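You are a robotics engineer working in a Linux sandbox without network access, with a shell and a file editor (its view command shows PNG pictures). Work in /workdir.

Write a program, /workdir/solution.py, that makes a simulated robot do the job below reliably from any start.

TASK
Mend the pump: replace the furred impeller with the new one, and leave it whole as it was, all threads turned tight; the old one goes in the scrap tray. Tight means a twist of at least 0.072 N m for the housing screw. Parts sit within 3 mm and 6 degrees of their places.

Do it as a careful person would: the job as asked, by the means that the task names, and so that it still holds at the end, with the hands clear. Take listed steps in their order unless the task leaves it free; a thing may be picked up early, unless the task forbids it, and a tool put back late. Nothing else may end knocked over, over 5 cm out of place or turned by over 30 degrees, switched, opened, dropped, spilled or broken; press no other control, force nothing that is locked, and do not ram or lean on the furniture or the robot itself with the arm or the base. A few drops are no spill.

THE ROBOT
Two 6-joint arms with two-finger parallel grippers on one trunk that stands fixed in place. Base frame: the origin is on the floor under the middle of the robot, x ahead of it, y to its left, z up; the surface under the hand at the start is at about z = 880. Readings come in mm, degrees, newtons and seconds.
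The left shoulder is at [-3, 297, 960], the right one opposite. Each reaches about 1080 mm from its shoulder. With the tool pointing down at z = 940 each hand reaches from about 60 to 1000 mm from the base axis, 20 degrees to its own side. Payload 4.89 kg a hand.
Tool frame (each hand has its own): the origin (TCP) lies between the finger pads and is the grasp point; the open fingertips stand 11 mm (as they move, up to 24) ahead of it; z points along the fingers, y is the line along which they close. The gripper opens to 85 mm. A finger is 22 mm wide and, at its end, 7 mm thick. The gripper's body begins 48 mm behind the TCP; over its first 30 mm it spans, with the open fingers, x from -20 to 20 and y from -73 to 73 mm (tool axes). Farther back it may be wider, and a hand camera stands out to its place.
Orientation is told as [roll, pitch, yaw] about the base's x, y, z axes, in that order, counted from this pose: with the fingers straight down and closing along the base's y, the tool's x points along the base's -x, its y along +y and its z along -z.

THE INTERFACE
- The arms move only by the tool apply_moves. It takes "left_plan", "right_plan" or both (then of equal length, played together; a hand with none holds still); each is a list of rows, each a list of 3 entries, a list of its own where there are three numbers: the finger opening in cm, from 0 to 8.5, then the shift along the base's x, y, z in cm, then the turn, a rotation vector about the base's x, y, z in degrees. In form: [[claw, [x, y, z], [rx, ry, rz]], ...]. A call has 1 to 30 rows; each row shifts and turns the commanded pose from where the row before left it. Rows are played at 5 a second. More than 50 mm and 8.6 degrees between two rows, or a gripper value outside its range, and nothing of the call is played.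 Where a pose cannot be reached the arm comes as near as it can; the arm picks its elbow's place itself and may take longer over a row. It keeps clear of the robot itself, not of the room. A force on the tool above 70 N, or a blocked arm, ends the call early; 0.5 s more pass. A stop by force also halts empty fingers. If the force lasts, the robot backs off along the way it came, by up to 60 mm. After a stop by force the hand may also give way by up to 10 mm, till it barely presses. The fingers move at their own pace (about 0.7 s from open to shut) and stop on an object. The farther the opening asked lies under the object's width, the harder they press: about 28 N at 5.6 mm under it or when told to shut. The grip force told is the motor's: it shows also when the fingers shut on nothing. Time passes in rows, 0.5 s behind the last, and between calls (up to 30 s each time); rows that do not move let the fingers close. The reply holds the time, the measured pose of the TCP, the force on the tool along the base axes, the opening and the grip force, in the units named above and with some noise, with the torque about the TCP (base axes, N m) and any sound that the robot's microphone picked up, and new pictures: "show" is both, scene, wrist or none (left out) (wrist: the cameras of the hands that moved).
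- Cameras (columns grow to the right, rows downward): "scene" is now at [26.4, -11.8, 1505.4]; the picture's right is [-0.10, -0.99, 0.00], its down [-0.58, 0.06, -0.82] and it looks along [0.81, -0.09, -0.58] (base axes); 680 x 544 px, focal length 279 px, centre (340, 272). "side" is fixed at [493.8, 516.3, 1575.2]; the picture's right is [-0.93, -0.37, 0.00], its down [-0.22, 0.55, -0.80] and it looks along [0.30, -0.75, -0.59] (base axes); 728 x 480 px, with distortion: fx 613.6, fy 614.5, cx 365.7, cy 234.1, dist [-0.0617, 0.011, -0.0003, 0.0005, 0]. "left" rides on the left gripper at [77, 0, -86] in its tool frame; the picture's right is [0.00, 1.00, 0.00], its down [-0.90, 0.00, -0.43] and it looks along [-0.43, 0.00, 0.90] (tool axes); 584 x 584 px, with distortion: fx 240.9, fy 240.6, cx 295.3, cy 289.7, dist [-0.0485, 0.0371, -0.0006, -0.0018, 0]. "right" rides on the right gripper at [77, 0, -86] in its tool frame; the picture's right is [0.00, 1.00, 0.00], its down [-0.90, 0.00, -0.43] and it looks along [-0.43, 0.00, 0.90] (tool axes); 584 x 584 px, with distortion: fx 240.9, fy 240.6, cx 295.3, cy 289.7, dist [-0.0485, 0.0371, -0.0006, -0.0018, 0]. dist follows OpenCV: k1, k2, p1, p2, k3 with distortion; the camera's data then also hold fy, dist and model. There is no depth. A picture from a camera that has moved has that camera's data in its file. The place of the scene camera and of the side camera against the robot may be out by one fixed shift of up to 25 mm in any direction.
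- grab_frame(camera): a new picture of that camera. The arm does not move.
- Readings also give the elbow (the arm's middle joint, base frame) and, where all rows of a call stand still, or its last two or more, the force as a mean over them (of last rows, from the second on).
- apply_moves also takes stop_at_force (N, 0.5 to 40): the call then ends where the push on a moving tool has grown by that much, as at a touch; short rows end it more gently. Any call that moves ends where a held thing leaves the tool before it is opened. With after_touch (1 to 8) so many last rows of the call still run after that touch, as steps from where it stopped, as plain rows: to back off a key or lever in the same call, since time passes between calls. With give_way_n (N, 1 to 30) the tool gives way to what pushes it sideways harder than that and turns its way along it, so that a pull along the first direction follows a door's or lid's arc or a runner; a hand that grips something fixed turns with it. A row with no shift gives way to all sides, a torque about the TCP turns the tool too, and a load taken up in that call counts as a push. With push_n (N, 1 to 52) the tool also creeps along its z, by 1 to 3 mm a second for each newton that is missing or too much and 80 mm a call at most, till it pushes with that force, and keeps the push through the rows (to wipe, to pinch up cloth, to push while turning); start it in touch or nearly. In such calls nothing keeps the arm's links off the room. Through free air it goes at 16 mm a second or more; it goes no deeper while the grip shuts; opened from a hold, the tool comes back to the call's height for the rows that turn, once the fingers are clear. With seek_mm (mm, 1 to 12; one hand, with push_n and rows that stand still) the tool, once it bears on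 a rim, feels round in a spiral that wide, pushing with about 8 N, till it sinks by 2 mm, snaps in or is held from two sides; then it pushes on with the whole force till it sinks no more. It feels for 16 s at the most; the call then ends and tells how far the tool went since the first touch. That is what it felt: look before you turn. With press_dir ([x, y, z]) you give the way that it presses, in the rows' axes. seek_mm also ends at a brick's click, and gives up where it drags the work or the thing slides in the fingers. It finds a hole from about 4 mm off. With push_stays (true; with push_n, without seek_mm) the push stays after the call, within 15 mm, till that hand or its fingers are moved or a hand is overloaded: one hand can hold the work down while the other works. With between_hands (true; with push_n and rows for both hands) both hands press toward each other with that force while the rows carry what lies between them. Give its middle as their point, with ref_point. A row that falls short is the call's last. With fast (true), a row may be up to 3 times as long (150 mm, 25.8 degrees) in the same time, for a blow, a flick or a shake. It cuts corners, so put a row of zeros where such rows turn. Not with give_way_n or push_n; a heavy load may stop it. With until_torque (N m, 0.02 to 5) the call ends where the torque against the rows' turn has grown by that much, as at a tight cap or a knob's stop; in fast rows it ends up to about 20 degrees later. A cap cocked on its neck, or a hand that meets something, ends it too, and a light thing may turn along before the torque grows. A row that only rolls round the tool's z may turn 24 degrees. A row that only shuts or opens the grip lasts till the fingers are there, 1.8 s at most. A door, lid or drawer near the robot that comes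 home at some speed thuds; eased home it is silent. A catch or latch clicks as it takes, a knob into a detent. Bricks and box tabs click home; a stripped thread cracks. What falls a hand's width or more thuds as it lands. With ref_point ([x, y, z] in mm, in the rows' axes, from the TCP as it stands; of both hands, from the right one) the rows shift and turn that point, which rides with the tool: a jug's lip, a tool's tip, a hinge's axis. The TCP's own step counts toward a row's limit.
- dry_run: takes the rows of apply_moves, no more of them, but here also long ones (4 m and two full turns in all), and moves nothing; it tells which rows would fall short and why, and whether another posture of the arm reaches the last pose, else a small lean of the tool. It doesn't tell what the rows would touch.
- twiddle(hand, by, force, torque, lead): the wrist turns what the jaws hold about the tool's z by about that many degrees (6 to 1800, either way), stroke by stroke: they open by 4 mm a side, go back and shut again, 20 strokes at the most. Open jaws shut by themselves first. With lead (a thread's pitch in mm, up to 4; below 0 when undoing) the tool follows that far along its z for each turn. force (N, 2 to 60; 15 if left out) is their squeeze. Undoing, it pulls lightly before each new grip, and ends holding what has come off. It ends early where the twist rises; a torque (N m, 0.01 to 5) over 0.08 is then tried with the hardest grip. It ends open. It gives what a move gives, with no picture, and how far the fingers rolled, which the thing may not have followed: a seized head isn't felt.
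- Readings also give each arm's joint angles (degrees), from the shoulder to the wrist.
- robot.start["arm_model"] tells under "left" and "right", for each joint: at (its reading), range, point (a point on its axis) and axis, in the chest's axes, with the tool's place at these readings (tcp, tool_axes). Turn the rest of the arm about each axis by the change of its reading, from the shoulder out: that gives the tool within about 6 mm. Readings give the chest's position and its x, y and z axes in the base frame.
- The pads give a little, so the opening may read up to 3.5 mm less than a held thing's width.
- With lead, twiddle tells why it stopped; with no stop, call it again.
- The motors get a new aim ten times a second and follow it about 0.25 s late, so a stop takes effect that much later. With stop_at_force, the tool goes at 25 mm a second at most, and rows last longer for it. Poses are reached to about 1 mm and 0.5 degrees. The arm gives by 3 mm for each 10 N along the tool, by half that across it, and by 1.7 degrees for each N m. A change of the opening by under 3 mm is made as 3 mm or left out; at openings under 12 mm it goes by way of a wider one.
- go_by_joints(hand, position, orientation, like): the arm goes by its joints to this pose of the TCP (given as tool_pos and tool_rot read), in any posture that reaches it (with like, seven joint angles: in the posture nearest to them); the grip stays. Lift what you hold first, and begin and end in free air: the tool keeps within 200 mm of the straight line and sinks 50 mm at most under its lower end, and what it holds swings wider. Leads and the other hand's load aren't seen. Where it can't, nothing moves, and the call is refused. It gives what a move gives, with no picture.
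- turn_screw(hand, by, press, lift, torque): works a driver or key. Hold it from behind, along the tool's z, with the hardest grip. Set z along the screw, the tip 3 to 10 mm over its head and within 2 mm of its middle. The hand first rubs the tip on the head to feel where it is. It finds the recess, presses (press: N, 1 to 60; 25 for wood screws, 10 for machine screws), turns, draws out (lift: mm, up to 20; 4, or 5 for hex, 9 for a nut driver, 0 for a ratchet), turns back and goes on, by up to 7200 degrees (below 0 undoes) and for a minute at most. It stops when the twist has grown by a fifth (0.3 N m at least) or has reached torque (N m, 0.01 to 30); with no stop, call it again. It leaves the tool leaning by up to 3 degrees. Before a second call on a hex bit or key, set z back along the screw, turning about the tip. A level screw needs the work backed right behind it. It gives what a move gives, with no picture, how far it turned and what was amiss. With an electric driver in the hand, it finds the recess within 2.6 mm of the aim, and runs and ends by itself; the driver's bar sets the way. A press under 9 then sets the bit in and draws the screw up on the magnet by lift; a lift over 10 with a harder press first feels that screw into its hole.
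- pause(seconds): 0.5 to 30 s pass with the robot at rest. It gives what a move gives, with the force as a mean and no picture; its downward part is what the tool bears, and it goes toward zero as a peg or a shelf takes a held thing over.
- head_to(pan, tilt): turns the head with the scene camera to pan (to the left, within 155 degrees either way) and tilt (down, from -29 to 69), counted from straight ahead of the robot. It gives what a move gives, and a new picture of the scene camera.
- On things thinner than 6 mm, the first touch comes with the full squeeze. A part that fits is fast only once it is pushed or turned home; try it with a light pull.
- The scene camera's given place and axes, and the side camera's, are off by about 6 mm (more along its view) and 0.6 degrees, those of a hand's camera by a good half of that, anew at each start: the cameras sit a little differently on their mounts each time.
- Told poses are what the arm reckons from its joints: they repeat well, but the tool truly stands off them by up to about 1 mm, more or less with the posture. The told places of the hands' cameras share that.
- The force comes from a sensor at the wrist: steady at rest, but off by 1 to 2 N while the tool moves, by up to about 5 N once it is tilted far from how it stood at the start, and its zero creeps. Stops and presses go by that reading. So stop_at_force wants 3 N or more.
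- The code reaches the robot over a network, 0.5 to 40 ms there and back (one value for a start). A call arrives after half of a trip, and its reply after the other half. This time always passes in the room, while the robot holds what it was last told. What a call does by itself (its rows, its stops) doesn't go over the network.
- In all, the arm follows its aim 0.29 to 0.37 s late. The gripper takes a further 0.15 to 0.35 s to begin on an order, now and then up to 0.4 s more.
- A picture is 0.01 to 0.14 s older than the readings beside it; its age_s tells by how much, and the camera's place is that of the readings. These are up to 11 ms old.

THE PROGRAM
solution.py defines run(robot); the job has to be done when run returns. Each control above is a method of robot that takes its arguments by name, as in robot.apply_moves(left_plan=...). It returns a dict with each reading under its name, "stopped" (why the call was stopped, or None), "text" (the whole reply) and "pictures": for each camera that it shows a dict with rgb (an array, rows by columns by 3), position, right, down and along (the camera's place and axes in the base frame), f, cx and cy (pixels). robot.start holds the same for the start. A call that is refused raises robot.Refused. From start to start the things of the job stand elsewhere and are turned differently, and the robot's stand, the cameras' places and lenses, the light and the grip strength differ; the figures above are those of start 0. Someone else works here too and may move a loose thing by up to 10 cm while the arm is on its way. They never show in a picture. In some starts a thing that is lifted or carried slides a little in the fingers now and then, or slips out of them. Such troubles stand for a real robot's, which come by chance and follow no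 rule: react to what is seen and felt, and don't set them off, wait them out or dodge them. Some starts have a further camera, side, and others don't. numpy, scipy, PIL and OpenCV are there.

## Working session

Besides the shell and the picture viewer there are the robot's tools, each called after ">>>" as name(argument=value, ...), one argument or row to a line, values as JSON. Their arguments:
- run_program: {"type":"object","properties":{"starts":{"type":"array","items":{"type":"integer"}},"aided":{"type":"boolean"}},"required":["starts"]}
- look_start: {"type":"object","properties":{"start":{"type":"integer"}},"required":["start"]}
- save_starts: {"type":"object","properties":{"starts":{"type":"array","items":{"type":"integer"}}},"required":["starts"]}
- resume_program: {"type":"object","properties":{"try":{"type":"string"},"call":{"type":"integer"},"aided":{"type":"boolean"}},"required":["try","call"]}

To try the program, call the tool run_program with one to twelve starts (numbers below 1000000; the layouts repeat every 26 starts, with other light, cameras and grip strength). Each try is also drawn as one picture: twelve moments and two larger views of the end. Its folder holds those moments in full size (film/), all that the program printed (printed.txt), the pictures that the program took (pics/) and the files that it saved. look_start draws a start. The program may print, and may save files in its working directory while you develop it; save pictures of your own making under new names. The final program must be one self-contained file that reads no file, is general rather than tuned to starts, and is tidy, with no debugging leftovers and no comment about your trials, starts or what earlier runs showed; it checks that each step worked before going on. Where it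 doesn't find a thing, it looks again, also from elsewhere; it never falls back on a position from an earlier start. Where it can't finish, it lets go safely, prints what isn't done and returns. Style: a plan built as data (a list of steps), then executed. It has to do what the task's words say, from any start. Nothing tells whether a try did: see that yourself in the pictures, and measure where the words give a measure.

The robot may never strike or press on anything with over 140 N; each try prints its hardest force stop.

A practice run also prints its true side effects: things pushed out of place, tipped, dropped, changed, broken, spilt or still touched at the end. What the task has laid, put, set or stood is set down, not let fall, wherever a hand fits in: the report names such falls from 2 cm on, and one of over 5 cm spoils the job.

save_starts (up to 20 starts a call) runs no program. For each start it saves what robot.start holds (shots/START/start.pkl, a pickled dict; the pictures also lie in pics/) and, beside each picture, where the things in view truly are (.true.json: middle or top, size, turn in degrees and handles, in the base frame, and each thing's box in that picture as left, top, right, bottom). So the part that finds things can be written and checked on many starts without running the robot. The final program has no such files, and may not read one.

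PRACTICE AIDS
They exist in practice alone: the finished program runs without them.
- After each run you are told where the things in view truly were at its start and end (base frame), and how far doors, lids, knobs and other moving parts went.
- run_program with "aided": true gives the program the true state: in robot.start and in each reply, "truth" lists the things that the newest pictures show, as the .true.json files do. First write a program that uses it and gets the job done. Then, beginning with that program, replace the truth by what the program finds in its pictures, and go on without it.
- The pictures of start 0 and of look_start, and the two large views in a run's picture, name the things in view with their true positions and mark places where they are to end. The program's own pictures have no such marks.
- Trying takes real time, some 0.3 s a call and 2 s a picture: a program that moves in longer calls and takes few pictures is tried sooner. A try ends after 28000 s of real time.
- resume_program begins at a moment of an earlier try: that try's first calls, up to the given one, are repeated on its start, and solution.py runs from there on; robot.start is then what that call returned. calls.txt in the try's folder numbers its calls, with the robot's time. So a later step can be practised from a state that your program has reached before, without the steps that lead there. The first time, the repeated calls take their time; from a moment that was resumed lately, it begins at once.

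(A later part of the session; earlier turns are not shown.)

```bash
cd /workdir && cat src/30_shapes.py
```

```text
# ---------------------------------------------------------------------------
# The things of the job. Each frame lies in the middle of the thing's underside
# (the board's: on its top, under the pump), with x away from the pump's outlet.
# ---------------------------------------------------------------------------

PIXEL_OFFSET = 0.5
TABLE_TOP = 880.0
BOARD_MIDDLE, BOARD_HALF, BOARD_THICK = vec(10, 0, 0), (85.0, 280.0), 10.0
PLATE_TOP = 66.0  # the motor's face, over the board
FLANGE_HALF, FLANGE_THICK = (50.0, 56.0), 5.0
BOWL_RADIUS, BOWL_TOP = 39.0, 58.7
INLET_RADIUS, INLET_BORE, INLET_TOP = 16.0, 11.8, 84.1
SCREWS = (vec(0, 48, 0), vec(0, -48, 0))
PINS = (vec(36, 44, 11.1), vec(36, -44, 11.1))
SHAFT_TOP = 21.5
TRAY_HALF, TRAY_FLOOR, TRAY_TOP = (60.0, 47.5), 4.0, 28.0

HOUSING = [(0, BOWL_RADIUS), (BOWL_TOP, BOWL_RADIUS), (BOWL_TOP + 0.1, INLET_RADIUS), (INLET_TOP, INLET_RADIUS)]
STRAINER = [(0, 30), (33, 30), (33.1, 8), (50, 8)]
IMPELLER = [(0, 25), (12, 25), (12.1, 8), (27, 8)]
SCREW = [(-14, 2), (-2, 2), (-1.9, 4.5), (2, 4.5)]  # from the middle of its head
TRAY = [(0, TRAY_HALF[1]), (TRAY_TOP, TRAY_HALF[1])]
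PUMP = [(0, 75), (PLATE_TOP + 5, 75), (PLATE_TOP + BOWL_TOP, 42), (PLATE_TOP + INLET_TOP, 18)]

# The driver's frame lies in its handle's end, with z toward the tip.
BUTT = [(0, 6), (1, 10), (3, 13.3), (6, 15.4), (16.3, 16.3)]
GRIP = [(16.3, 16.3), (54, 16.1), (66, 14.6), (77.5, 12.4)]
COLLAR = [(77.5, 12.4), (84, 12.1), (93, 13.2), (98, 12.4), (101, 9.4), (102, 5)]
SHAFT = [(102.1, 2.9), (189, 2.9)]
BIT = [(189, 2.8), (200, 2.7), (202.5, 2.0), (204.5, 0.8)]
DRIVER = BUTT + GRIP + COLLAR + SHAFT + BIT
TIP = vec(0, 0, 204.5)


def board_shape(eye):
    outline = rectangle(*BOARD_HALF, 0.0, WARM, gap=6.0)
    outline[:, :3] += BOARD_MIDDLE
    outline[faces_eye(outline, eye), 2] = -BOARD_THICK
    return unhidden(outline, eye, lambda points: within(PUMP, points))


def housing_shape(eye):
    flange = rectangle(*FLANGE_HALF, FLANGE_THICK, LIGHT)
    flange = flange[(flange[:, 0] > -49) | (np.abs(flange[:, 1]) > 18)]
    flange[faces_eye(flange, eye), 2] = 0.3
    samples = np.vstack([flange, circle(BOWL_TOP * Z, BOWL_RADIUS, count=72),
                         flanks(eye, [(FLANGE_THICK + 3, BOWL_RADIUS), (BOWL_TOP - 2, BOWL_RADIUS)], gap=5.0)])
    return np.vstack([unhidden(samples, eye, lambda points: within(HOUSING, points)),
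                      circle(INLET_TOP * Z, INLET_BORE, -LIGHT)])


def driver_shape(eye):
    samples = np.vstack([flanks(eye, BUTT, RED, 1.0), flanks(eye, GRIP, -LIGHT), flanks(eye, COLLAR, RED, 1.0),
                         flanks(eye, SHAFT, ANY, 4.0), flanks(eye, BIT, -LIGHT, 1.0),
                         arc(eye, *GRIP[0], Z, RED), arc(eye, *GRIP[-1], -Z, RED), arc(eye, *BIT[0], -Z, -LIGHT)])
    return unhidden(samples, eye, lambda points: within(DRIVER, points))


def bands_shape(eye):
    """The red edges of the handle, which show against any background."""
    return np.vstack([arc(eye, *GRIP[0], Z, RED), arc(eye, *GRIP[-1], -Z, RED), arc(eye, 97.5, 12.5, Z, RED),
                      flanks(eye, COLLAR[1:3], RED, 1.0)])


def handle_shape(eye):
    samples = driver_shape(eye)
    return samples[samples[:, 2] < SHAFT[0][0]]


def plate_shape(eye):
    outline = rectangle(*FLANGE_HALF, 0.0, BLUE)
    return np.vstack([outline[~faces_eye(outline, eye)]]
                     + [circle(screw, 2.8, -LIGHT, 12) for screw in SCREWS]
                     + [circle(pin, 2.3, LIGHT, 12) for pin in PINS])


def bare_plate_shape(eye):
    return np.vstack([plate_shape(eye), circle(SHAFT_TOP * Z, 3.1, LIGHT, 36)])


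def strainer_shape(eye):
    rim = circle(31 * Z, 29.7, BLUE)
    rim[faces_eye(rim, eye), 2] = 3.0
    samples = np.vstack([rim, circle(30.5 * Z, 26.4, -BLUE), spokes(8, 12, 25, 2.35, 32.6, BLUE),
                         flanks(eye, [(6, 29.7), (30, 29.7)], BLUE), flanks(eye, [(35, 8), (49, 8)], BLUE)])
    return unhidden(samples, eye, lambda points: within([(33, 8.5), (50, 8.5)], points))


def impeller_shape(eye, mix):
    samples = np.vstack([circle(3 * Z, 25.1, mix, 60), spokes(6, 11, 23.5, 1.3, 12, LIGHT)])
    return np.vstack([unhidden(samples, eye, lambda points: within([(0, 8.5), (27, 8.5)], points)),
                      circle(27 * Z, 8.1, LIGHT, 20), circle(27 * Z, 3.0, -LIGHT, 16)])


def screw_shape(eye):
    return np.vstack([flanks(eye, SCREW[:2], gap=1.0), arc(eye, *SCREW[0], -Z, ANY)[::4], flanks(eye, SCREW[2:], gap=0.8),
                      arc(eye, *SCREW[2], -Z, ANY)[::2], arc(eye, *SCREW[3], Z, ANY)[::2]])


def tray_shape(eye):
    rim = rectangle(*TRAY_HALF, TRAY_TOP, RED, gap=4.0, corner=10.0)
    rim[faces_eye(rim, eye), 2] = 10.0
    return rim


def fingers_shape(eye):
    """The outline of the wide open fingers' pads, in the tool's frame."""
    rows = []
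    for s in (-1, 1):
        rows += [line((8.5, s * 44.5, 11), (8.5, s * 48, 11), X, -LIGHT, 0.4),
                 line((5.5, s * 42.75, 11), (-5, s * 42.75, 11), -s * Y, -LIGHT, 1.0),
                 line((-10.3, s * 42.5, 4), (-10.3, s * 42.5, -23), -X, -LIGHT, 2.0),
                 line((9, s * 50.65, 9), (9, s * 50.65, 3), s * Y, -LIGHT, 1.0)]
    return np.vstack(rows)


def blueness(view, points):
    """Over a half where the points are bluer than the picture as a whole, under it where they are redder."""
    red, _, blue = view.colours_of(points).mean(axis=0) / np.maximum(np.median(view.rgb[::4, ::4], axis=(0, 1)), 1)
    return blue / (red + blue)


class Thing:
    """Something to look for, which looks the same when turned by its fold."""

    gap, spread = 4.0, vec(10, 10, 1, 0.2, 0.2, 10)
    slide, least_slide = vec(2, 1, 2, 0.3, 3, 2), 2.8  # how it may move in a grip, and what can be seen of that
    # Where to look for it in a grip, the likely places first (across, outward, swivel),
    # in how many pixels round them, and what share of its edges must show there.
    slips, reaches, seen_in_grip = [list(product([0], (0, 3, 6, 9), [0]))], (5, 4, 3, 2, 1.5), SEEN / 2
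    lying, middle = np.eye(3), vec(0, 0, 15)
    footprint = (38.0, 38.0)  # half the size of the bare spot that it is set down on

    def __init__(self, name, shape, profile, fold, juts=()):
        self.name, self.fold = name, fold
        self.shape = self.boldest = shape
        self.radius, self.height = max(radius for _, radius in profile), profile[-1][0]
        self.pose = None  # where it was last seen
        self.outline = np.vstack([circle(z * Z, radius) for z, radius in profile] + list(juts))[:, :3]

    def turns(self):
        return yaws(7.5, self.fold / 2)

    def fit(self, views, guess, spread):
        """Its pose near a guess, and the share of its edges that were found."""
        pose, share = fit_pose(views, self.shape, guess, spread)
        log('      fit', self.name, pose.p, round(pose.yaw, 1), round(pose.tilt, 1), 'share', share, 'colour', float(self.has_its_colour(views[-1], pose)))  #D
        return pose, share * self.has_its_colour(views[-1], pose)

    def has_its_colour(self, view, pose):
        return True

    def shape_in_hand(self, view, pose):
        return view.past_grippers(self.shape, pose)

    def detect(self, view, place, span):
        """Its best fit in a picture, within the span round a place."""
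        guesses = scan(view, self.shape, Pose(place, self.lying), self.turns(), span, self.gap)[:5]
        return max((self.fit([view], guess, self.spread) for guess in guesses), key=lambda found: found[1])

    def hull(self):
        """Points round it, in the base frame."""
        return self.pose(self.outline)

    def fall(self, pose):
        """Reckon where it is after it has slipped out of a hand at that pose."""
        self.pose = Pose((*(pose(self.middle) - self.lying @ self.middle)[:2], TABLE_TOP + 5), self.lying)


class Part(Thing):
    """A part of the pump, which is gripped from above by its stem."""

    aside = 130.0  # how far to the pump's left it waits on the table

    def __init__(self, name, shape, profile, fold, depth, **more):
        super().__init__(name, shape, profile, fold, **more)
        self.depth = depth  # how far it must rise to come free
        self.tips, self.width = profile[-2][0] + 2.5, 2 * profile[-1][1]  # of the fingers on its stem
        self.claw = self.width + 20


class Housing(Part):
    spread, seen_in_grip, footprint, aside = vec(10, 10, 2, 3, 3, 10), 0.85 * SEEN, FLANGE_HALF, 0.0

    def __init__(self):
        super().__init__("housing", housing_shape, HOUSING, 360, 57,
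                         juts=[rectangle(*FLANGE_HALF, 14.0), line((-68, 0, 35), (-39, 0, 35), Z)])

    def detect(self, view, place, span):
        """After a fall it may stand tilted over an edge."""
        found = [super().detect(view, place, span)]
        if found[0][1] < 0.65:
            guesses = scan(view, self.shape, Pose(found[0][0].p), tilted(self.turns(), 6.5), 18, 3.0)
            found += [self.fit([view], guess, self.spread) for guess in guesses[:3]]
        return max(found, key=lambda each: each[1])


class SmallPart(Part):
    """A light round part, which may lie tilted over an edge."""

    gap, spread = 2.5, vec(10, 10, 1, 10, 10, 10)

    def turns(self):
        return tilted(yaws(15, self.fold / 2), 19)


class Impeller(SmallPart):
    """The furred impeller is browner than the picture as a whole, the new one is not."""

    def __init__(self, name, mix, blues):
        super().__init__(name, lambda eye: impeller_shape(eye, mix), IMPELLER, 60, 27)
        self.blues = blues

    def has_its_colour(self, view, pose):
        return self.blues[0] <= blueness(view, pose(circle(self.height * Z, 5.5, count=12)[:, :3])) <= self.blues[1]


class Tray(Thing):
    def __init__(self):
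        super().__init__("scrap tray", tray_shape, TRAY, 180, juts=[rectangle(*TRAY_HALF, TRAY_TOP)])

    def has_its_colour(self, view, pose):
        red, green, _ = view.colours_of(pose(rectangle(*np.subtract(TRAY_HALF, 8), TRAY_TOP)[:, :3])).T
        return np.mean(green < 0.6 * red) > 0.6


class Screw(Thing):
    """A loose screw, which lies on its side. It is grey, unlike the wood."""

    spread, tip, middle = vec(3, 0, 3, 0, 10, 0), SCREW[0][0] * Z, SCREW[0][0] * Z / 2
    tilt, footprint = 78.0, (22.0, 22.0)
    lying = turn(X * tilt)

    def __init__(self):
        super().__init__("screw", screw_shape, SCREW, 360)
        self.place = None  # where it waits on the table

    @classmethod
    def sightings(cls, view, floor, span):
        """Poses of what may be screws within the span round a place on a floor, each with how well it fits."""
        for points in specks(view, floor + 4 * Z, span):
            _, width, length = np.sqrt(12 * np.abs(np.linalg.eigvalsh(np.cov(points.T))))
            if 13 < length < 23 and 7 < width < 13.5 and blueness(view, points) > 0.47:
                guess = scan(view, screw_shape, Pose(points.mean(axis=0) + 0.9 * Z, cls.lying), yaws(4, 180), 7, 1.0)[0]
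                yield fit_pose([view], screw_shape, guess, cls.spread, (2, 1.5))


class Driver(Thing):
    """The screwdriver. After a fall it may lean on something, or stand in a screw."""

    spread, lying, middle = vec(10, 5, 10, 0.3, 10, 0), turn(X * 93.2), vec(0, 0, 80)
    slide, least_slide = vec(2, 1, 0, 0.5, 2, 0), 0.8
    slips = [[(0, 0, 0)], list(product(range(-20, 21, 4), (0, 6, 12), range(-20, 21, 4)))]
    reaches = (8, 6, 4, 3, 2, 1.5)
    # By how much the tip points down, and how high the handle's end is over the table.
    attitudes = ((3, 22), (78, 283), (-17, 17), (86, 287), (68, 272), (25, 100), (0, 95), (-38, 17), (48, 170))

    def __init__(self):
        super().__init__("screwdriver", driver_shape, DRIVER, 360)
        self.boldest = handle_shape

    def shape_in_hand(self, view, pose):
        return bands_shape

    def detect(self, view, place, span):
        best, spread = (None, 0.0), self.spread
        for pitch, height in self.attitudes:
            start = Pose((*place[:2], TABLE_TOP + height), turn(X * (90 + pitch)))
            step = 9 / max(0.2, math.cos(math.radians(pitch)))
            for guess in scan(view, handle_shape, start, yaws(step, 180), span, 5.5)[:3]:
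                guess = fit_pose([view], handle_shape, guess, spread, (8, 6, 4, 3))[0]
                best = max(best, self.fit([view], guess, spread), key=lambda found: found[1])
            if best[1] > 0.58:
                break
            spread = vec(10, 10, 10, 10, 10, 0)
        return best

    def fall(self, pose):
        super().fall(pose)
        if pose.tilt > 160:
            self.pose = pose
```

```bash
cd /workdir && cat src/40_motion.py
```

```text
# ---------------------------------------------------------------------------
# The arms
# ---------------------------------------------------------------------------

OPEN, SHUT = 85.0, 0.0
SWIFT, CARRY, SLOW = 45.0, 30.0, 8.0  # mm a row
STILL = (np.zeros(3), np.zeros(3))
LEAST_ELBOW = 13.0
LEAST_WIDTH = 6.0  # of anything that is held
PADS, FINGERTIPS = 12.0, 23.0  # ahead of the TCP, when nearly shut


def pointing(direction, yaw):
    """Tool axes: turned by yaw while pointing down, then swung to the direction."""
    return swing(-Z, direction) @ turn(Z * yaw) @ DOWN


def leaning(yaw, lean):
    """Tool axes that point down and, by lean, toward yaw; the fingers close level."""
    return turn(Z * yaw) @ turn(-Y * lean) @ DOWN


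def between_pads(held):
    """A held thing's pose in the tool's frame, with its axis brought midway between the pads."""
    axis, flat = held.R[:, 2], vec(1, 0, 1)
    return Pose(held.p * flat, swing(axis, axis * flat) @ held.R)


def slid(held, across, outward, swivel):
    """A held thing's pose in the tool's frame after it has slid between the pads."""
    return Pose(vec(across, 0, PADS + outward), turn(Y * swivel)) @ Pose(-Z * PADS) @ held


class Bumped(Trouble):
    """A hand has met something in what was taken for free air."""


class Slid(Trouble):
    """A held thing has moved too far in the fingers to work with."""


class ScrewAmiss(Trouble):
    """A screw still holds where it should be free, or is missing from its hole."""


class Arm:
    """The arm's joints, to tell beforehand what it reaches."""

    def __init__(self, model, chest):
        self.at = np.array(model["at"], float)
        self.limits = np.array(model["range"], float).T
        self.points = chest(model["point"])
        self.axes = np.array(model["axis"], float) @ chest.R.T
        self.tool = chest @ Pose(model["tcp"], np.array(model["tool_axes"], float).T)

    def solve(self, goal):
        """Joint angles for a pose of the tool, or None."""
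        angles = self.at.copy()
        for _ in range(50):
            link, points, axes = Pose(), [], []
            for point, axis, change in zip(self.points, self.axes, angles - self.at):
                points.append(link(point))
                axes.append(link.R @ axis)
                link = link @ Pose().turned(turn(axis * change), point)
            tool = link @ self.tool
            miss = np.r_[goal.p - tool.p, 300 * np.radians(rotvec(goal.R @ tool.R.T))]
            if norm(miss) < 0.3:
                return angles
            slopes = np.vstack([np.cross(axes, tool.p - points).T, 300 * np.array(axes).T])
            step = np.degrees(slopes.T @ np.linalg.solve(slopes @ slopes.T + 100 * np.eye(6), miss))
            angles += step * min(1.0, 20 / np.abs(step).max())
            angles[6] = wrap(angles[6])
            angles[:6] = np.clip(angles, *self.limits)[:6]
        return None

    def reaches(self, *goals, spare=0.0):
        solutions = map(self.solve, goals)
        return all(angles is not None and angles[3] > LEAST_ELBOW + spare for angles in solutions)

    def bearing(self, point):
        """The direction in which the arm reaches out to a point."""
        return heading(point - self.points[0])

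    def drawn_in(self, pose):
        """The pose, shifted toward the shoulder as far as it takes to reach it."""
        inward = -turn(Z * self.bearing(pose.p)) @ X
        for distance in range(0, 400, 5):
            if self.reaches(pose.shifted(distance * inward)):
                return pose.shifted(distance * inward)
        raise Trouble("a place is out of the arm's reach")


def gripper(readings, name):
    """The pose and the opening of a gripper."""
    axes = Rotation.from_euler("xyz", readings[f"{name}_tool_rot"], degrees=True).as_matrix() @ DOWN
    return Pose(readings[f"{name}_tool_pos"], axes), float(readings[f"{name}_opening"])


class Hand:
    """One gripper: what it is told, what it reads and what its camera sees."""

    def __init__(self, robot, name, readings):
        self.robot, self.name, self.readings = robot, name, readings
        chest = Pose(readings["chest position"], np.array(readings["chest axes"], float).T)
        self.arm = Arm(readings["arm_model"][name], chest)
        self.side = 1 if name == "left" else -1
        self.aim = self.pose
        self.claw = min(OPEN, self.opening)
        self.mount = np.zeros(6)  # how its camera sits off the told place
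        self.load = self.held = None  # the thing that it holds, and that thing's pose in the tool's frame

    def read(self, what):
        return np.array(self.readings[f"{self.name}_{what}"], float)

    @property
    def pose(self):
        return gripper(self.readings, self.name)[0]

    @property
    def opening(self):
        return gripper(self.readings, self.name)[1]

    @property
    def force(self):
        return self.read("wrist_force")

    @property
    def twist(self):
        """The torque against a roll about the tool's z axis."""
        return float(-self.read("wrist_torque") @ self.pose.R[:, 2])

    @property
    def wrist(self):
        return float(self.read("joint angles")[6])

    def yaw_of(self, pose):
        """The pose's yaw, counted so that the wrist gets there without passing its end."""
        bearing = self.arm.bearing(pose.p)
        return bearing + wrap(heading(-(swing(pose.R[:, 2], -Z) @ pose.R)[:, 0]) - bearing)

    def steps_to(self, start, goal, pace):
        """Rows (shift, turn) of a straight way."""
        yaws = self.yaw_of(start), self.yaw_of(goal)
        angle = math.hypot(angle_between(start.R[:, 2], goal.R[:, 2]), yaws[1] - yaws[0])
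        count = max(1, math.ceil(norm(goal.p - start.p) / pace), math.ceil(angle / min(8.0, pace / 3)))
        while True:
            axes = [pointing(start.R[:, 2] * (1 - t) + goal.R[:, 2] * t, yaws[0] * (1 - t) + yaws[1] * t)
                    for t in np.linspace(0, 1, count + 1)]
            turns = [rotvec(b @ a.T) for a, b in zip(axes, axes[1:])]
            if max(map(norm, turns)) < 8.5:
                return [((goal.p - start.p) / count, by) for by in turns]
            count += 1

    def check_load(self, gone=False):
        if self.load and (gone or self.opening < LEAST_WIDTH):
            lost, self.load = self.load, None
            lost.fall(self.pose @ self.held)
            raise Trouble(f"the {lost.name} has slipped out of the {self.name} hand")

    def play(self, steps, **options):
        """Play rows, rounded to tenths so that no error adds up; gives why they were stopped, or None."""
        self.check_load()
        rows = np.diff(np.round(np.cumsum(steps, axis=0), 1), axis=0, prepend=0)
        for first in range(0, len(rows), 30):
            plan = []
            for shift, by in rows[first:first + 30]:
                plan.append([self.claw / 10, (shift / 10).tolist(), by.tolist()])
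                self.aim = Pose(self.aim.p + shift, turn(by) @ self.aim.R)
            extra = {key: value for key, value in options.items() if first + 30 >= len(rows) or key != "show"}
            self.readings.update(self.robot.apply_moves(**{f"{self.name}_plan": plan}, **extra))
            if self.readings["stopped"]:
                self.aim = self.pose
                log('   STOP', self.name, self.readings['t'], self.readings['stopped'][:150])  #D
            self.check_load("left the tool" in str(self.readings["stopped"]))
            if self.readings["stopped"]:
                return self.readings["stopped"]
        return None

    def way(self, goals, pace):
        starts = (self.aim,) + tuple(goals)
        return [step for start, goal in zip(starts, goals) for step in self.steps_to(start, goal, pace)]

    def move(self, *goals, pace=SWIFT, claw=None, rest=0, **options):
        """Go through the poses in free air."""
        self.claw = self.claw if claw is None else claw
        stopped = self.play(self.way(goals, pace) + [STILL] * rest, **options)
        if stopped:
            raise Bumped(f"the {self.name} hand was stopped on its way: {stopped}")
        if norm(self.pose.p - self.aim.p) > 6:
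            self.aim = self.pose
            raise Trouble(f"the {self.name} hand fell short of its goal")

    def settle(self, goal, pace=CARRY):
        """Go to a pose and take out what the arm is left off it."""
        self.move(goal, pace=pace, rest=2)
        for _ in range(2):
            if norm(self.pose.p - goal.p) < 0.4 and norm(rotvec(self.pose.R @ goal.R.T)) < 0.15:
                break
            self.aim = self.pose
            self.move(goal, rest=2)
        self.aim = self.pose

    def sink_to(self, level):
        """Go down in short steps; tells whether the tool has got to that level without catching on anything."""
        force = self.force
        for _ in range(30):
            if self.play([(-0.7 * Z, np.zeros(3)), STILL, STILL]):
                raise Trouble(f"the {self.name} hand was stopped in a short step")
            log('      sink', self.pose.p - level * Z, self.force - force)  #D
            if self.pose.p[2] < level or self.force[2] - force[2] > 1.6:
                break
        return self.pose.p[2] < level

    def ease_down(self, seat, top, bottom, gap):
        """Lower the load gently, between two heights over its seat.
        Where it catches, try again a little aside, yielding to the push and the twist that were felt."""
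        for k in range(16):
            rise = seat.p[2] + top - self.aim.p[2]
            if rise > 0.5:
                self.move(self.aim.shifted(Z * rise), pace=3.0)
            self.settle(seat.shifted(Z * top + turn(Z * 137.5 * k) @ X * gap * math.sqrt(k)), pace=SLOW)
            force, torque = self.force, self.read("wrist_torque")
            through = self.sink_to(seat.p[2] + bottom)
            push, twist = self.force - force, self.read("wrist_torque") - torque
            log('      ease', k, through, self.pose.p - seat.p, push, twist)  #D
            if through:
                return
            if self.pose.p[2] - seat.p[2] > (top + bottom) / 2:
                seat = Pose(seat.p + 0.15 * push * FLAT, turn(Z * np.clip(5 * twist[2], -0.6, 0.6)) @ seat.R)
        raise Trouble(f"the {self.load.name} does not go down on its seat")

    def feel(self, shift, force=5.0, pace=4.0):
        """Move till the tool meets something; tells whether it did."""
        start = self.aim
        if not self.play(self.way([start.shifted(shift)], pace), stop_at_force=force):
            return False
        self.aim = start.shifted(unit(shift) * ((self.pose.p - start.p) @ unit(shift)))
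        return True

    def draw_up(self, height):
        """Lift what is gripped, without forcing it; tells whether it has come free."""
        start = self.aim
        if all(self.feel(start.p + Z * height - self.aim.p, force, 3.0) for force in (4.5, 6.0)):
            self.move(start, pace=SLOW)
            return False
        return True

    def about(self, point, steps, **options):
        """Play rows that shift and turn a point that is fixed in the tool's frame."""
        goal = self.aim(point) + sum(shift for shift, _ in steps)
        stopped = self.play(steps, ref_point=[float(v) for v in self.aim.R @ point], **options)
        if not stopped:
            self.aim = self.aim.shifted(goal - self.aim(point))
        return stopped

    def take_up(self, thing, pose):
        self.load, self.held = thing, between_pads(self.pose.inverse() @ pose)

    def shut(self):
        self.claw = SHUT
        self.play([STILL])
        self.play([STILL])
        st(self, 'grip')  #D
        return self.opening

    def grip(self, width):
        """Shut the fingers on something about that wide."""
        if abs(self.shut() - width) > 4.0:
            raise Trouble(f"the {self.name} hand has not got hold")

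    def release(self, claw):
        self.load, self.claw = None, claw
        self.play([STILL])
        if self.opening < claw - 6:
            self.play([STILL] * 3)

    def look(self, *goals, pace=SWIFT, claw=None):
        """Go through the poses, come to rest and take a picture."""
        self.move(*goals, pace=pace, claw=claw, rest=2 if goals else 1, show="wrist")
        return self.view()

    def view(self):
        save(self)  #D
        return View(self.readings["pictures"][self.name], self.pose.p, self.mount,
                    [gripper(self.readings, name) for name in ("left", "right")])

    def sight_load(self, view, slip):
        """The load's pose in the tool's frame as the hand's own camera shows it, and how well that fits."""
        pads, guess = Pose(Z * PADS), slid(self.held, *slip)
        start = view.pose.inverse() @ self.pose

        def held(x):
            return pads.nudged(x) @ pads.inverse() @ guess

        shape = self.load.shape_in_hand(view, self.pose @ guess)
        x, (share,) = fit([(view, shape, lambda x: start @ held(x))], self.load.slide, self.load.reaches)
        return between_pads(held(x)), share - 0.01 * slip[1]

    def follow_load(self, view):
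        """Take note if a picture shows that the load has slid in the fingers."""
        load = self.load
        for slips in load.slips:
            seen, share = max((self.sight_load(view, slip) for slip in slips), key=lambda found: found[1])
            jump = np.linalg.norm(seen(load.outline) - self.held(load.outline), axis=1).max()
            log('      in hand', load.name, 'jump', jump, seen(Z * load.height) - self.held(Z * load.height), seen.p - self.held.p, (self.held.inverse() @ seen).yaw, 'pad', seen(Z * 61)[0], share)  #D
            if share > load.seen_in_grip:
                self.held = seen if jump > load.least_slide else self.held
                return
        raise Slid(f"the {load.name} has moved in the fingers")


def backed(pose, distance):
    return pose.shifted(-distance * pose.R[:, 2])


def sighting(target, distance, axes, pixel_down=-0.15):
    """The tool's pose from which its camera sees the target a little over the picture's middle."""
    way = axes @ CAMERA.R @ unit(vec(0, pixel_down, 1))
    return Pose(target - distance * way - axes @ CAMERA.p, axes)
```

```bash
cd /workdir && cat src/50_bench.py src/70_job.py src/80_run.py
```

```text
# ---------------------------------------------------------------------------
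# The bench: where things are, and ways between them
# ---------------------------------------------------------------------------

SIDES = (1, -1)  # left and right
HEADROOM = 14.0
MARGINS = (8.0, 4.0, 0.0)  # round the hand: the widest that can be had is kept
FENCE = 150.0  # the hands keep before this line behind the pump, unless a thing has fallen there
# Looks for a thing: how far round its last place to search, from how far, at what yaw, and how far aside.
SEARCHES = ((110, 230, 45, 0), (110, 230, -45, 0), (260, 400, 0, 0), (110, 230, 0, 0), (260, 400, 50, 0),
            (260, 400, -50, 0), (260, 400, 0, 250), (260, 400, 0, -250))


def fits_in(tool, width, claw, obstacles, margin):
    """Whether a hand at that pose keeps clear of the obstacles as it shuts from claw to width."""
    points = tool.inverse()(obstacles)
    near_camera = np.linalg.norm(points - CAMERA.p, axis=-1) < 26 + margin
    return not (in_gripper(points, claw, margin) | in_gripper(points, width, margin) | near_camera).any()


def rough_mount(views):
    """How a hand's camera is shifted on its mount, from where it sees the open fingers."""
    best = (0.0, np.zeros(6))
    for shift in product(range(-8, 9, 4), range(-8, 9, 4), (-5, 5)):
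        start = vec(*shift, 0, 0, 0)
        x, shares = fit([(view, fingers_shape, lambda x: CAMERA.nudged(start + x).inverse()) for view in views],
                        vec(5, 5, 5, 0, 0, 0), (12, 9, 7, 5, 3, 2))
        best = max(best, (np.mean(shares), start + x), key=lambda found: found[0])
    return best[1]


class Bench:
    """The main hand does the work; the helper passes the screwdriver and holds it meanwhile."""

    def __init__(self, robot):
        self.robot = robot
        self.readings = dict(robot.start)
        self.left, self.right = (Hand(robot, name, self.readings) for name in ("left", "right"))
        self.main, self.helper = self.right, self.left
        self.board = self.pump = None
        self.overview = []  # pictures of the whole board
        self.headroom = HEADROOM
        self.housing = Housing()
        self.strainer = SmallPart("strainer", strainer_shape, STRAINER, 45, 27)
        self.old = Impeller("furred impeller", ANY, (0.0, 0.495))
        self.new = Impeller("new impeller", LIGHT, (0.485, 0.72))
        self.tray = Tray()
        self.driver = Driver()
        self.screws = {side: Screw() for side in SIDES}

    def other(self, hand):
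        return self.left if hand is self.right else self.right

    def hand_on(self, side):
        return self.left if side > 0 else self.right

    def standing(self):
        things = (self.housing, self.strainer, self.old, self.new, self.tray, self.driver)
        return [thing for thing in things if thing.pose and thing not in (self.left.load, self.right.load)]

    def obstacles(self, but):
        """Points on the motor, on the things that stand about, and on the fence."""
        motor = [rectangle(*FLANGE_HALF, z, gap=6.0)[:, :3] for z in (0, -15, -30, -45)] + [np.array(PINS)]
        behind = max(FENCE, self.board.inverse()(but.hull())[:, 0].max() + 40)
        fence = [line((behind + z / 4, -300, z), (behind + z / 4, 300, z), X, gap=15.0)[:, :3] for z in range(0, 200, 20)]
        points = [self.pump(np.vstack(motor)), self.board(np.vstack(fence))]
        points += [thing.hull() for thing in self.standing()
                   if thing is not but and (not isinstance(but, Part) or norm((thing.pose.p - self.pump.p)[:2]) > 10)]
        return np.vstack(points)

    def clear_height(self, hand):
        """The height of the TCP at which the hand passes over everything, even with a part hanging by its top."""
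        tops = [thing.hull()[:, 2].max() for thing in self.standing()]
        top = max(tops + [self.board.p[2] + PLATE_TOP + SHAFT_TOP])
        return top + self.headroom + FINGERTIPS + (hand.load.height if isinstance(hand.load, Part) else 0)

    def way_over(self, hand, goal, height=None):
        """Poses that lead the hand up, across and down to a goal."""
        height = height or self.clear_height(hand)
        return [hand.arm.drawn_in(pose.shifted(Z * (height - pose.p[2])))
                for pose in (hand.aim, goal) if pose.p[2] < height - 1] + [goal]

    def park(self, hand):
        place = Pose((610, 370 * hand.side, 1170), DOWN)
        if norm(hand.aim.p - place.p) > 3:
            hand.move(*self.way_over(hand, place) if self.board else [place], pace=CARRY if hand.load else SWIFT)

    def look_at(self, hand, target, distance, yaw):
        """A picture from above; yaw counts from the direction in which the arm reaches out."""
        lean = 30 if target[2] > self.pump.p[2] + INLET_TOP else 0
        pose = sighting(target, distance, leaning(hand.arm.bearing(target) + yaw, lean))
        pose.p[2] = max(pose.p[2], self.clear_height(hand))
        return hand.look(*self.way_over(hand, hand.arm.drawn_in(pose)), claw=None if hand.load else OPEN)

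    def find_board(self):
        """Find the board roughly with the head's camera, and choose the main hand."""
        self.park(self.left)
        self.park(self.right)
        for pan, tilt in ((0, 40), (30, 40), (-30, 40), (0, 55), (0, 28)):
            view = View(self.robot.head_to(pan=pan, tilt=tilt)["pictures"]["scene"])
            ahead = view.pose.R[:, 2]
            middle = view.pose.p + ahead * (TABLE_TOP + BOARD_THICK - view.pose.p[2]) / ahead[2]
            guess = scan(view, board_shape, Pose(middle), yaws(4, 44), 400, 10.0)[0]
            board, share = fit_pose([view], board_shape, guess, vec(20, 20, 20, 1, 1, 5))
            log('board', board.p, board.yaw, share)  #D
            if share > 0.6:
                self.board = upright((*board.p[:2], middle[2]), board.yaw)
                self.housing.pose = self.pump = self.board.shifted(Z * PLATE_TOP)
                self.main, self.helper = (self.right, self.left) if board.p[1] < 5 else (self.left, self.right)
                return
        raise Trouble("the pump's board is not in sight")

    def calibrate(self, hand):
        """Find how the hand's camera sits, from its own fingers, the board and the housing."""
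        self.park(self.other(hand))
        hand.mount = np.zeros(6)
        views = [self.look_at(hand, self.board(Z * 60), 340, 0)]
        guess = scan(views[0], board_shape, self.board, yaws(1.5, 7), 80, 4.0)[0]
        views += [self.look_at(hand, guess(Z * 60), 260, yaw * hand.side) for yaw in (-60, 60)]
        rough, terms = rough_mount(views), []
        guess = guess.shifted(views[0].told.R @ rough[:3])
        for view in views:
            def board_seen(x, view=view):
                return view.told.nudged(rough + x[:6]).inverse() @ guess.nudged(x[6:12])
            terms += [(view, board_shape, board_seen),
                      (view, housing_shape, lambda x, seen=board_seen: seen(x) @ Pose(Z * PLATE_TOP).nudged(x[12:])),
                      (view, fingers_shape, lambda x: CAMERA.nudged(rough + x[:6]).inverse())]
        x, shares = fit(terms, [4, 4, 4, 0.4, 0.4, 0.4, 10, 10, 10, 0.1, 0.1, 5, 2, 2, 0, 0, 0, 2],
                        (16, 12, 9, 7, 5, 4, 3, 2, 1.5, 1.5))
        log('calib', hand.name, guess.p - self.board.p, rough, x, np.array(shares))  #D
        board = guess.nudged(x[6:12])
        self.board = upright(board.p, board.yaw)
        if np.reshape(shares, (3, 3)).mean(axis=0).min() < SEEN:
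            raise Trouble(f"the {hand.name} camera does not see the pump on its board")
        hand.mount = rough + x[:6]
        self.housing.pose = self.pump = self.board @ Pose(Z * PLATE_TOP).nudged(x[12:])
        self.overview = views
        for view in views:
            view.pose = view.told.nudged(hand.mount)

    def note_places(self):
        """Find the loose things in the pictures of the whole board; a closer look follows before each is used."""
        self.strainer.pose = self.old.pose = self.pump
        for thing, side in ((self.new, -1), (self.driver, -1), (self.tray, 1)):
            place = self.board(vec(-10, 150 * side, 0))
            pose, share = max((thing.detect(view, place, 130) for view in self.overview), key=lambda found: found[1])
            thing.pose = pose if share >= SEEN else Pose(place, thing.lying)
            log('noted', thing.name, pose.p - self.board.p, pose.yaw, share)  #D

    def locate(self, thing, hand):
        """Find a thing, first where it was and then farther afield; gives a picture with it near the middle."""
        for span, distance, yaw, aside in SEARCHES:
            for _ in range(2):
                place, target = thing.pose.p, thing.pose(thing.middle)
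                if span > 200:
                    place = target = self.board(vec(-50, target[1] - self.board.p[1] + aside, -BOARD_THICK / 2))
                view = self.look_at(hand, target, distance, yaw * -hand.side)
                pose, share = thing.fit([view], thing.pose, thing.spread)
                if share < 0.65:
                    pose, share = thing.detect(view, place, span)
                if share < SEEN and isinstance(thing, Part):
                    pose, share = thing.detect(view, self.pump.p, 50)
                if share < SEEN:
                    break
                thing.pose = pose
                if distance < 300 and norm(pose(thing.middle) - target) < 30:
                    return view
                span, distance = SEARCHES[0][:2]
        raise Trouble(f"the {thing.name} is not to be found")

    def confirm(self, thing, views):
        """Fix a thing's pose from pictures taken from different sides."""
        spread = np.where(thing.spread > 0, 6.0, 0)
        pose, share = thing.fit(views, thing.pose, spread)
        if share < 0.8 * SEEN:
            pose, _ = fit_pose(views, thing.boldest, thing.pose, 3 * spread, (24, 18, 14, 10, 8, 6, 4, 3))
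            pose, share = thing.fit(views, pose, spread)
        if share < 0.8 * SEEN:
            raise Trouble(f"the {thing.name} is no longer where it was seen")
        floors = self.board.p[2] + vec(-BOARD_THICK, 0, PLATE_TOP)
        floor = floors[np.argmin(np.abs(floors - pose.p[2]))]
        if pose.tilt < 3 and abs(floor - pose.p[2]) < 2:
            pose, _ = thing.fit(views, upright((*pose.p[:2], floor), pose.yaw), LEVEL)
        thing.pose = pose

    def free_place(self, thing, hand, aside):
        """A bare spot on the table before the board, about that far to the left of the pump."""
        front, half = BOARD_MIDDLE[0] - BOARD_HALF[0], np.array(thing.footprint) + 5
        wanted = vec(front - half[0] - 10, aside, -BOARD_THICK)
        grid = np.stack(np.broadcast_arrays(np.arange(front - 200, front, 2.0)[:, None],
                                            np.arange(-270, 270, 2.0)[None, :], -BOARD_THICK), -1)
        target = self.board(wanted)
        for yaw in (0, 30, -30):
            view = self.look_at(hand, target, 380, self.board.yaw - hand.arm.bearing(target) + yaw)
            pixels = view.pixels(self.board(grid))
            picture = np.log(np.maximum(view.colours(pixels), 0) + 20)
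            rough = cv2.morphologyEx(picture, cv2.MORPH_GRADIENT, np.ones((3, 3))).max(axis=2) > 0.16
            off = picture - np.median(picture[-40:].reshape(-1, 3), axis=0)
            bare = ~rough & (np.abs(off.mean(axis=2)) < 0.6) & (np.ptp(off, axis=2) < 0.2) & view.inside(pixels)
            for screw in self.screws.values():
                if screw.pose:
                    bare &= np.linalg.norm(self.board(grid) - screw.pose(screw.middle), axis=-1) > 18
            room = cv2.erode(bare.astype(np.uint8), np.ones(np.ceil(half).astype(int)), borderValue=0) > 0
            cv2.imwrite(f'free{_n[0]}.png', np.vstack([view.colours(pixels)[..., ::-1], np.dstack([bare * 255, room * 255, rough * 255])]))  #D
            spots = grid[room]
            if len(spots):
                spot = spots[np.argmin(np.linalg.norm(spots - wanted, axis=1))]
                log('place', thing.name, spot)  #D
                return upright(self.board(spot), self.pump.yaw)
        raise Trouble(f"there is no free place for the {thing.name}")


# ---------------------------------------------------------------------------
# The parts, and the job as a whole
# ---------------------------------------------------------------------------

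ATTEMPTS = 5
OVER_PINS, ROUND_RING = 13.5, 3.5  # heights of the housing over its seat

Step = namedtuple("Step", "name action remedy", defaults=[None])  # the remedy is a step for a screw that is amiss


def both_screws(name, action, remedies=(None, None)):
    return [Step(name.format(word), partial(action, side), remedy)
            for word, side, remedy in zip(("left", "right"), SIDES, remedies)]


class Job(Sorting):
    def can_work(self, tool, part, obstacles, margin):
        """Whether the hand fits in at that pose, and the arm reaches it and can lift the part free."""
        return fits_in(tool, part.width, part.claw, obstacles, margin) \
            and self.main.arm.reaches(tool, tool.shifted(Z * (part.depth + 8)), spare=margin / 4)

    def setting(self, part, held, goal, margins=MARGINS):
        """The goal, turned by the part's fold so that the hand can set it there as it holds it; or None."""
        obstacles, bearing = self.obstacles(part), self.main.arm.bearing(goal.p)
        goals = [goal.nudged(vec(0, 0, 0, 0, 0, angle)) for angle in np.arange(0, 360, part.fold)]
        offsets = [abs(self.main.yaw_of(each @ held.inverse()) - bearing) for each in goals]
        for margin, (offset, each) in product(margins, sorted(zip(offsets, goals), key=lambda pair: pair[0])):
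            if offset < 130 and self.can_work(each @ held.inverse(), part, obstacles, margin):
                return each
        return None

    def choose_grip(self, part, goal):
        """The part's pose in the tool's frame for a grip that works both where it stands and at the goal."""
        obstacles, bearing = self.obstacles(part), self.main.arm.bearing(part.pose.p)
        options = sorted(product(range(0, 31, 5), range(-120, 121, 20)), key=lambda both: both[0] + abs(both[1]) / 8)
        for margin, (lean, yaw) in product(MARGINS, options):
            axes = swing(Z, part.pose.R[:, 2]) @ leaning(bearing + yaw, lean)
            tool = backed(Pose(part.pose(Z * (part.tips + 11 * math.sin(math.radians(lean)))), axes), FINGERTIPS)
            held = tool.inverse() @ part.pose
            if self.can_work(tool, part, obstacles, margin) and self.setting(part, held, goal, [margin]):
                log('grip for', part.name, lean, yaw, margin)  #D
                return held
        raise Trouble(f"the hand cannot get at the {part.name}")

    def take(self, part, goal):
        """Grip a part and lift it free."""
        hand = self.main
        if hand.load is part:
            return
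        far = self.locate(part, hand)
        held = self.choose_grip(part, goal)
        over = hand.arm.drawn_in((part.pose @ held.inverse()).shifted(part.pose.R[:, 2] * 40))
        self.confirm(part, [far, hand.look(*self.way_over(hand, over), claw=part.claw)])
        tr(self.readings, part.name)  #D
        down = -part.pose.R[:, 2] * (part.height - part.tips + 6)
        hand.settle((part.pose @ held.inverse()).shifted(-down), pace=15)
        goal_height = hand.aim.p[2] + down[2]
        if hand.feel(down, 6) and hand.pose.p[2] > goal_height + 4:
            raise Trouble(f"the fingers met something on their way to the {part.name}")
        hand.grip(part.width)
        hand.take_up(part, part.pose)
        if not hand.draw_up(part.depth + 8):
            hand.release(part.claw)
            raise Trouble(f"the {part.name} does not come free")

    def is_raised(self, part):
        return part.pose.p[2] > self.board.p[2] + 10

    def hover(self, goal):
        """Carry the held part over its goal, and see how it now sits in the fingers; gives the picture."""
        hand, part = self.main, self.main.load
        goal = self.setting(part, hand.held, goal)
        if not goal:
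            raise Trouble(f"the {part.name} cannot be set down as it is held")
        view = hand.look(*self.way_over(hand, (goal @ hand.held.inverse()).shifted(Z * (part.depth + 8))), pace=20)
        hand.follow_load(view)
        tr(self.readings, part.name); log('      reckoned', (hand.pose @ hand.held).p)  #D
        return view

    def put(self, goal, seat=False):
        """Lower the hovering part till it stands, and let go. On a seat it is felt in if need be."""
        hand, part = self.main, self.main.load
        goal = goal.nudged(vec(0, 0, 0, 0, 0, part.fold * round(((hand.pose @ hand.held).yaw - goal.yaw) / part.fold)))

        def left_to_go():
            return (hand.pose @ hand.held).p[2] - goal.p[2]

        down = goal @ hand.held.inverse()
        hand.settle(down.shifted(Z * (part.depth + 5)), pace=SLOW)
        on_pins = seat and part is self.housing
        if on_pins:
            if hand.feel(Z * (down.p[2] + OVER_PINS - hand.aim.p[2]), 4, 2.5):
                raise Trouble("the housing does not go over the strainer")
            hand.ease_down(down, OVER_PINS, ROUND_RING, 0.25)
        met = hand.feel(-Z * (left_to_go() + 7), 4, 2.5)
        st(hand, 'put'); log('      left', (hand.pose @ hand.held).p - goal.p)  #D
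        for _ in range(2):
            if seat and not on_pins and left_to_go() > 2.5:
                hand.play([STILL] * 2, push_n=9, seek_mm=4, press_dir=[0, 0, -1])
                hand.aim = hand.pose
                hand.move(Pose((hand.pose @ hand.held).p, goal.R) @ hand.held.inverse(), pace=SLOW)
                st(hand, 'seek'); extra(self.readings); log('      left', (hand.pose @ hand.held).p - goal.p)  #D
        if not met or seat and left_to_go() > 8:
            raise Trouble(f"the {part.name} does not go down to its place")
        part.pose = hand.pose @ hand.held if seat else goal
        hand.release(part.claw)
        hand.move(hand.aim.shifted(Z * (part.height - part.tips + 10)), pace=SLOW)

    def set_aside(self, part):
        self.make_free(self.main)
        if self.main.load is part or self.is_raised(part):
            place = self.free_place(part, self.main, part.aside)
            self.take(part, place)
            self.hover(place)
            self.put(place)
        self.locate(part, self.main)
        if self.is_raised(part):
            raise Trouble(f"the {part.name} does not stand on the table")

    def tray_floor(self):
        return self.tray.pose.shifted(Z * TRAY_FLOOR)

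    def scrap_old(self):
        self.make_free(self.main)
        self.locate(self.tray, self.main)
        self.take(self.old, self.tray_floor())
        pose, share = self.tray.fit([self.hover(self.tray_floor())], self.tray.pose, LEVEL)
        if share < 0.7 * SEEN or norm(pose.p - self.tray.pose.p) > 8:
            raise Trouble("the scrap tray is no longer where it was seen")
        self.put(self.tray_floor())
        self.check_scrap()

    def check_scrap(self):
        view = self.locate(self.old, self.main)
        self.tray.pose, share = self.tray.fit([view], self.tray.pose, LEVEL)
        if share < 0.7 * SEEN:
            self.locate(self.tray, self.main)
        x, y, z = np.abs(self.tray.pose.inverse()(self.old.pose.p))
        if x > TRAY_HALF[0] - 20 or y > TRAY_HALF[1] - 20 or z > 12:
            raise Trouble("the furred impeller does not lie in the scrap tray")

    def inspect(self, plate):
        """Pictures from over the pump's two screws. Where the motor's face shows, its pose is taken from them."""
        hand = self.main
        square = self.pump.yaw - hand.arm.bearing(self.pump.p)
        views = [self.look_at(hand, self.pump(Z * 20), 160, square - 75 * side) for side in SIDES]
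        if plate:
            pump, share = fit_pose(views, plate, self.pump, vec(3, 3, 0, 0, 0, 2))
            log('plate', pump.p, pump.yaw, share); tr(self.readings, 'motor')  #D
            if share < 0.7 * SEEN:
                raise Trouble("the motor's face is not to be made out")
            self.pump = pump
        return views

    def mount(self, part):
        """Set a part on the motor and check that it sits."""
        self.make_free(self.main)
        if part is self.new and self.main.load is not part and norm(part.pose.p - self.pump.p) > 40:
            self.inspect(bare_plate_shape)
        self.take(part, self.pump)
        self.hover(self.pump)
        self.put(self.pump, seat=True)
        views = self.inspect(None if part is self.housing else plate_shape)
        pose, share = part.fit(views, part.pose, vec(3, 3, 3, 3, 3, 3))
        off = self.pump.inverse() @ pose
        log('SEAT', part.name, off.p, off.yaw, off.tilt, share); tr(self.readings, part.name)  #D
        if share < 0.8 * SEEN or norm(off.p[:2]) > 2.5 or off.p[2] > 2.8 or off.tilt > 3 or abs(wrap(off.yaw, part.fold)) > 5:
            raise Trouble(f"the {part.name} does not sit right")
        part.pose = pose
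        if part is self.housing:
            self.pump = upright((*pose.p[:2], self.pump.p[2]), pose.yaw)

    def clear_hands(self):
        self.park(self.left)
        self.park(self.right)

    def recover(self):
        """Bring both hands into free air, with what they safely hold."""
        self.grip_in_doubt = True
        for hand in (self.left, self.right):
            hand.aim = hand.pose
            if isinstance(hand.load, Part):
                rise = min(hand.load.depth + 8, self.clear_height(hand) - hand.aim.p[2])
                hand.move(hand.arm.drawn_in(hand.aim.shifted(Z * max(rise, 0))), pace=5)
            elif isinstance(hand.load, Screw):
                self.draw_out(hand)
            elif not hand.load and hand.claw < OPEN:
                if hand.opening > 3:
                    hand.release(min(OPEN, max(hand.claw, hand.opening + 20)))
                hand.move(hand.arm.drawn_in(backed(hand.aim, 75)), pace=SLOW)
                hand.release(OPEN)

    def set_down(self):
        """Set the held part or screw on the table, to be gripped anew or to be left there."""
        for hand in (self.left, self.right):
            if isinstance(hand.load, Screw):
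                self.lay_screw(hand)
        if isinstance(self.main.load, Part):
            hand, part = self.main, self.main.load
            place = self.free_place(part, hand, part.aside)
            place = self.setting(part, hand.held, place) or place
            hand.move(*self.way_over(hand, (place @ hand.held.inverse()).shifted(Z * (part.depth + 8))), pace=20)
            self.put(place)

    def give_up(self):
        """Let go of everything safely."""
        attempt(self.robot, self.set_down)
        if self.holder and not self.other(self.holder).load:
            attempt(self.robot, self.return_driver)
        attempt(self.robot, self.clear_hands)

    def plan(self):
        undoing = both_screws("undo the {} screw", self.undo)
        putting_in = both_screws("put in the {} screw", self.put_in)
        return [
            Step("find the pump", self.find_board),
            Step("calibrate the helper's camera", lambda: self.calibrate(self.helper)),
            Step("calibrate the main hand's camera", lambda: self.calibrate(self.main)),
            Step("note the places", self.note_places),
            *undoing,
            *both_screws("take out the {} screw", self.take_out, undoing),
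            Step("take off the housing", partial(self.set_aside, self.housing)),
            Step("take off the strainer", partial(self.set_aside, self.strainer)),
            Step("put the furred impeller in the scrap tray", self.scrap_old),
            Step("fit the new impeller", partial(self.mount, self.new)),
            Step("fit the strainer", partial(self.mount, self.strainer)),
            Step("fit the housing", partial(self.mount, self.housing)),
            *putting_in,
            *both_screws("tighten the {} screw", self.tighten, putting_in),
            Step("put the screwdriver back", self.return_driver),
            Step("clear the hands", self.clear_hands),
        ]
def attempt(robot, action):
    """Run an action; gives what went wrong, or None."""
    try:
        action()
    except (Trouble, robot.Refused) as trouble:
        return trouble
    return None


def execute(robot, job):
    plan, failures = job.plan(), Counter()
    while plan:
        step = plan[0]
        log('STEP', step.name, 't', job.readings['t']); dump(job, f'step_{int(job.readings["t"])}')  #D
        trouble = attempt(robot, step.action)
        if not trouble:
            plan, job.headroom = plan[1:], HEADROOM
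            continue
        print(f"Trying to {step.name}: {trouble}.")
        log('TROUBLE', trouble, 't', job.readings['t']); tr(robot.grab_frame(camera='scene'), '')  #D
        failures[step.name] += 1
        job.headroom += 60 * isinstance(trouble, Bumped)
        attempt(robot, job.recover)
        if failures[step.name] >= ATTEMPTS:
            job.give_up()
            print("Not done: " + "; ".join(step.name for step in plan) + ".")
            return
        if failures[step.name] >= 2 or isinstance(trouble, Slid):
            attempt(robot, job.set_down)
        if isinstance(trouble, ScrewAmiss) and step.remedy:
            plan = [step.remedy, *plan]
    print("Done: the pump has its new impeller and both screws are tight.")


def run(robot):
    execute(robot, Job(robot))
```

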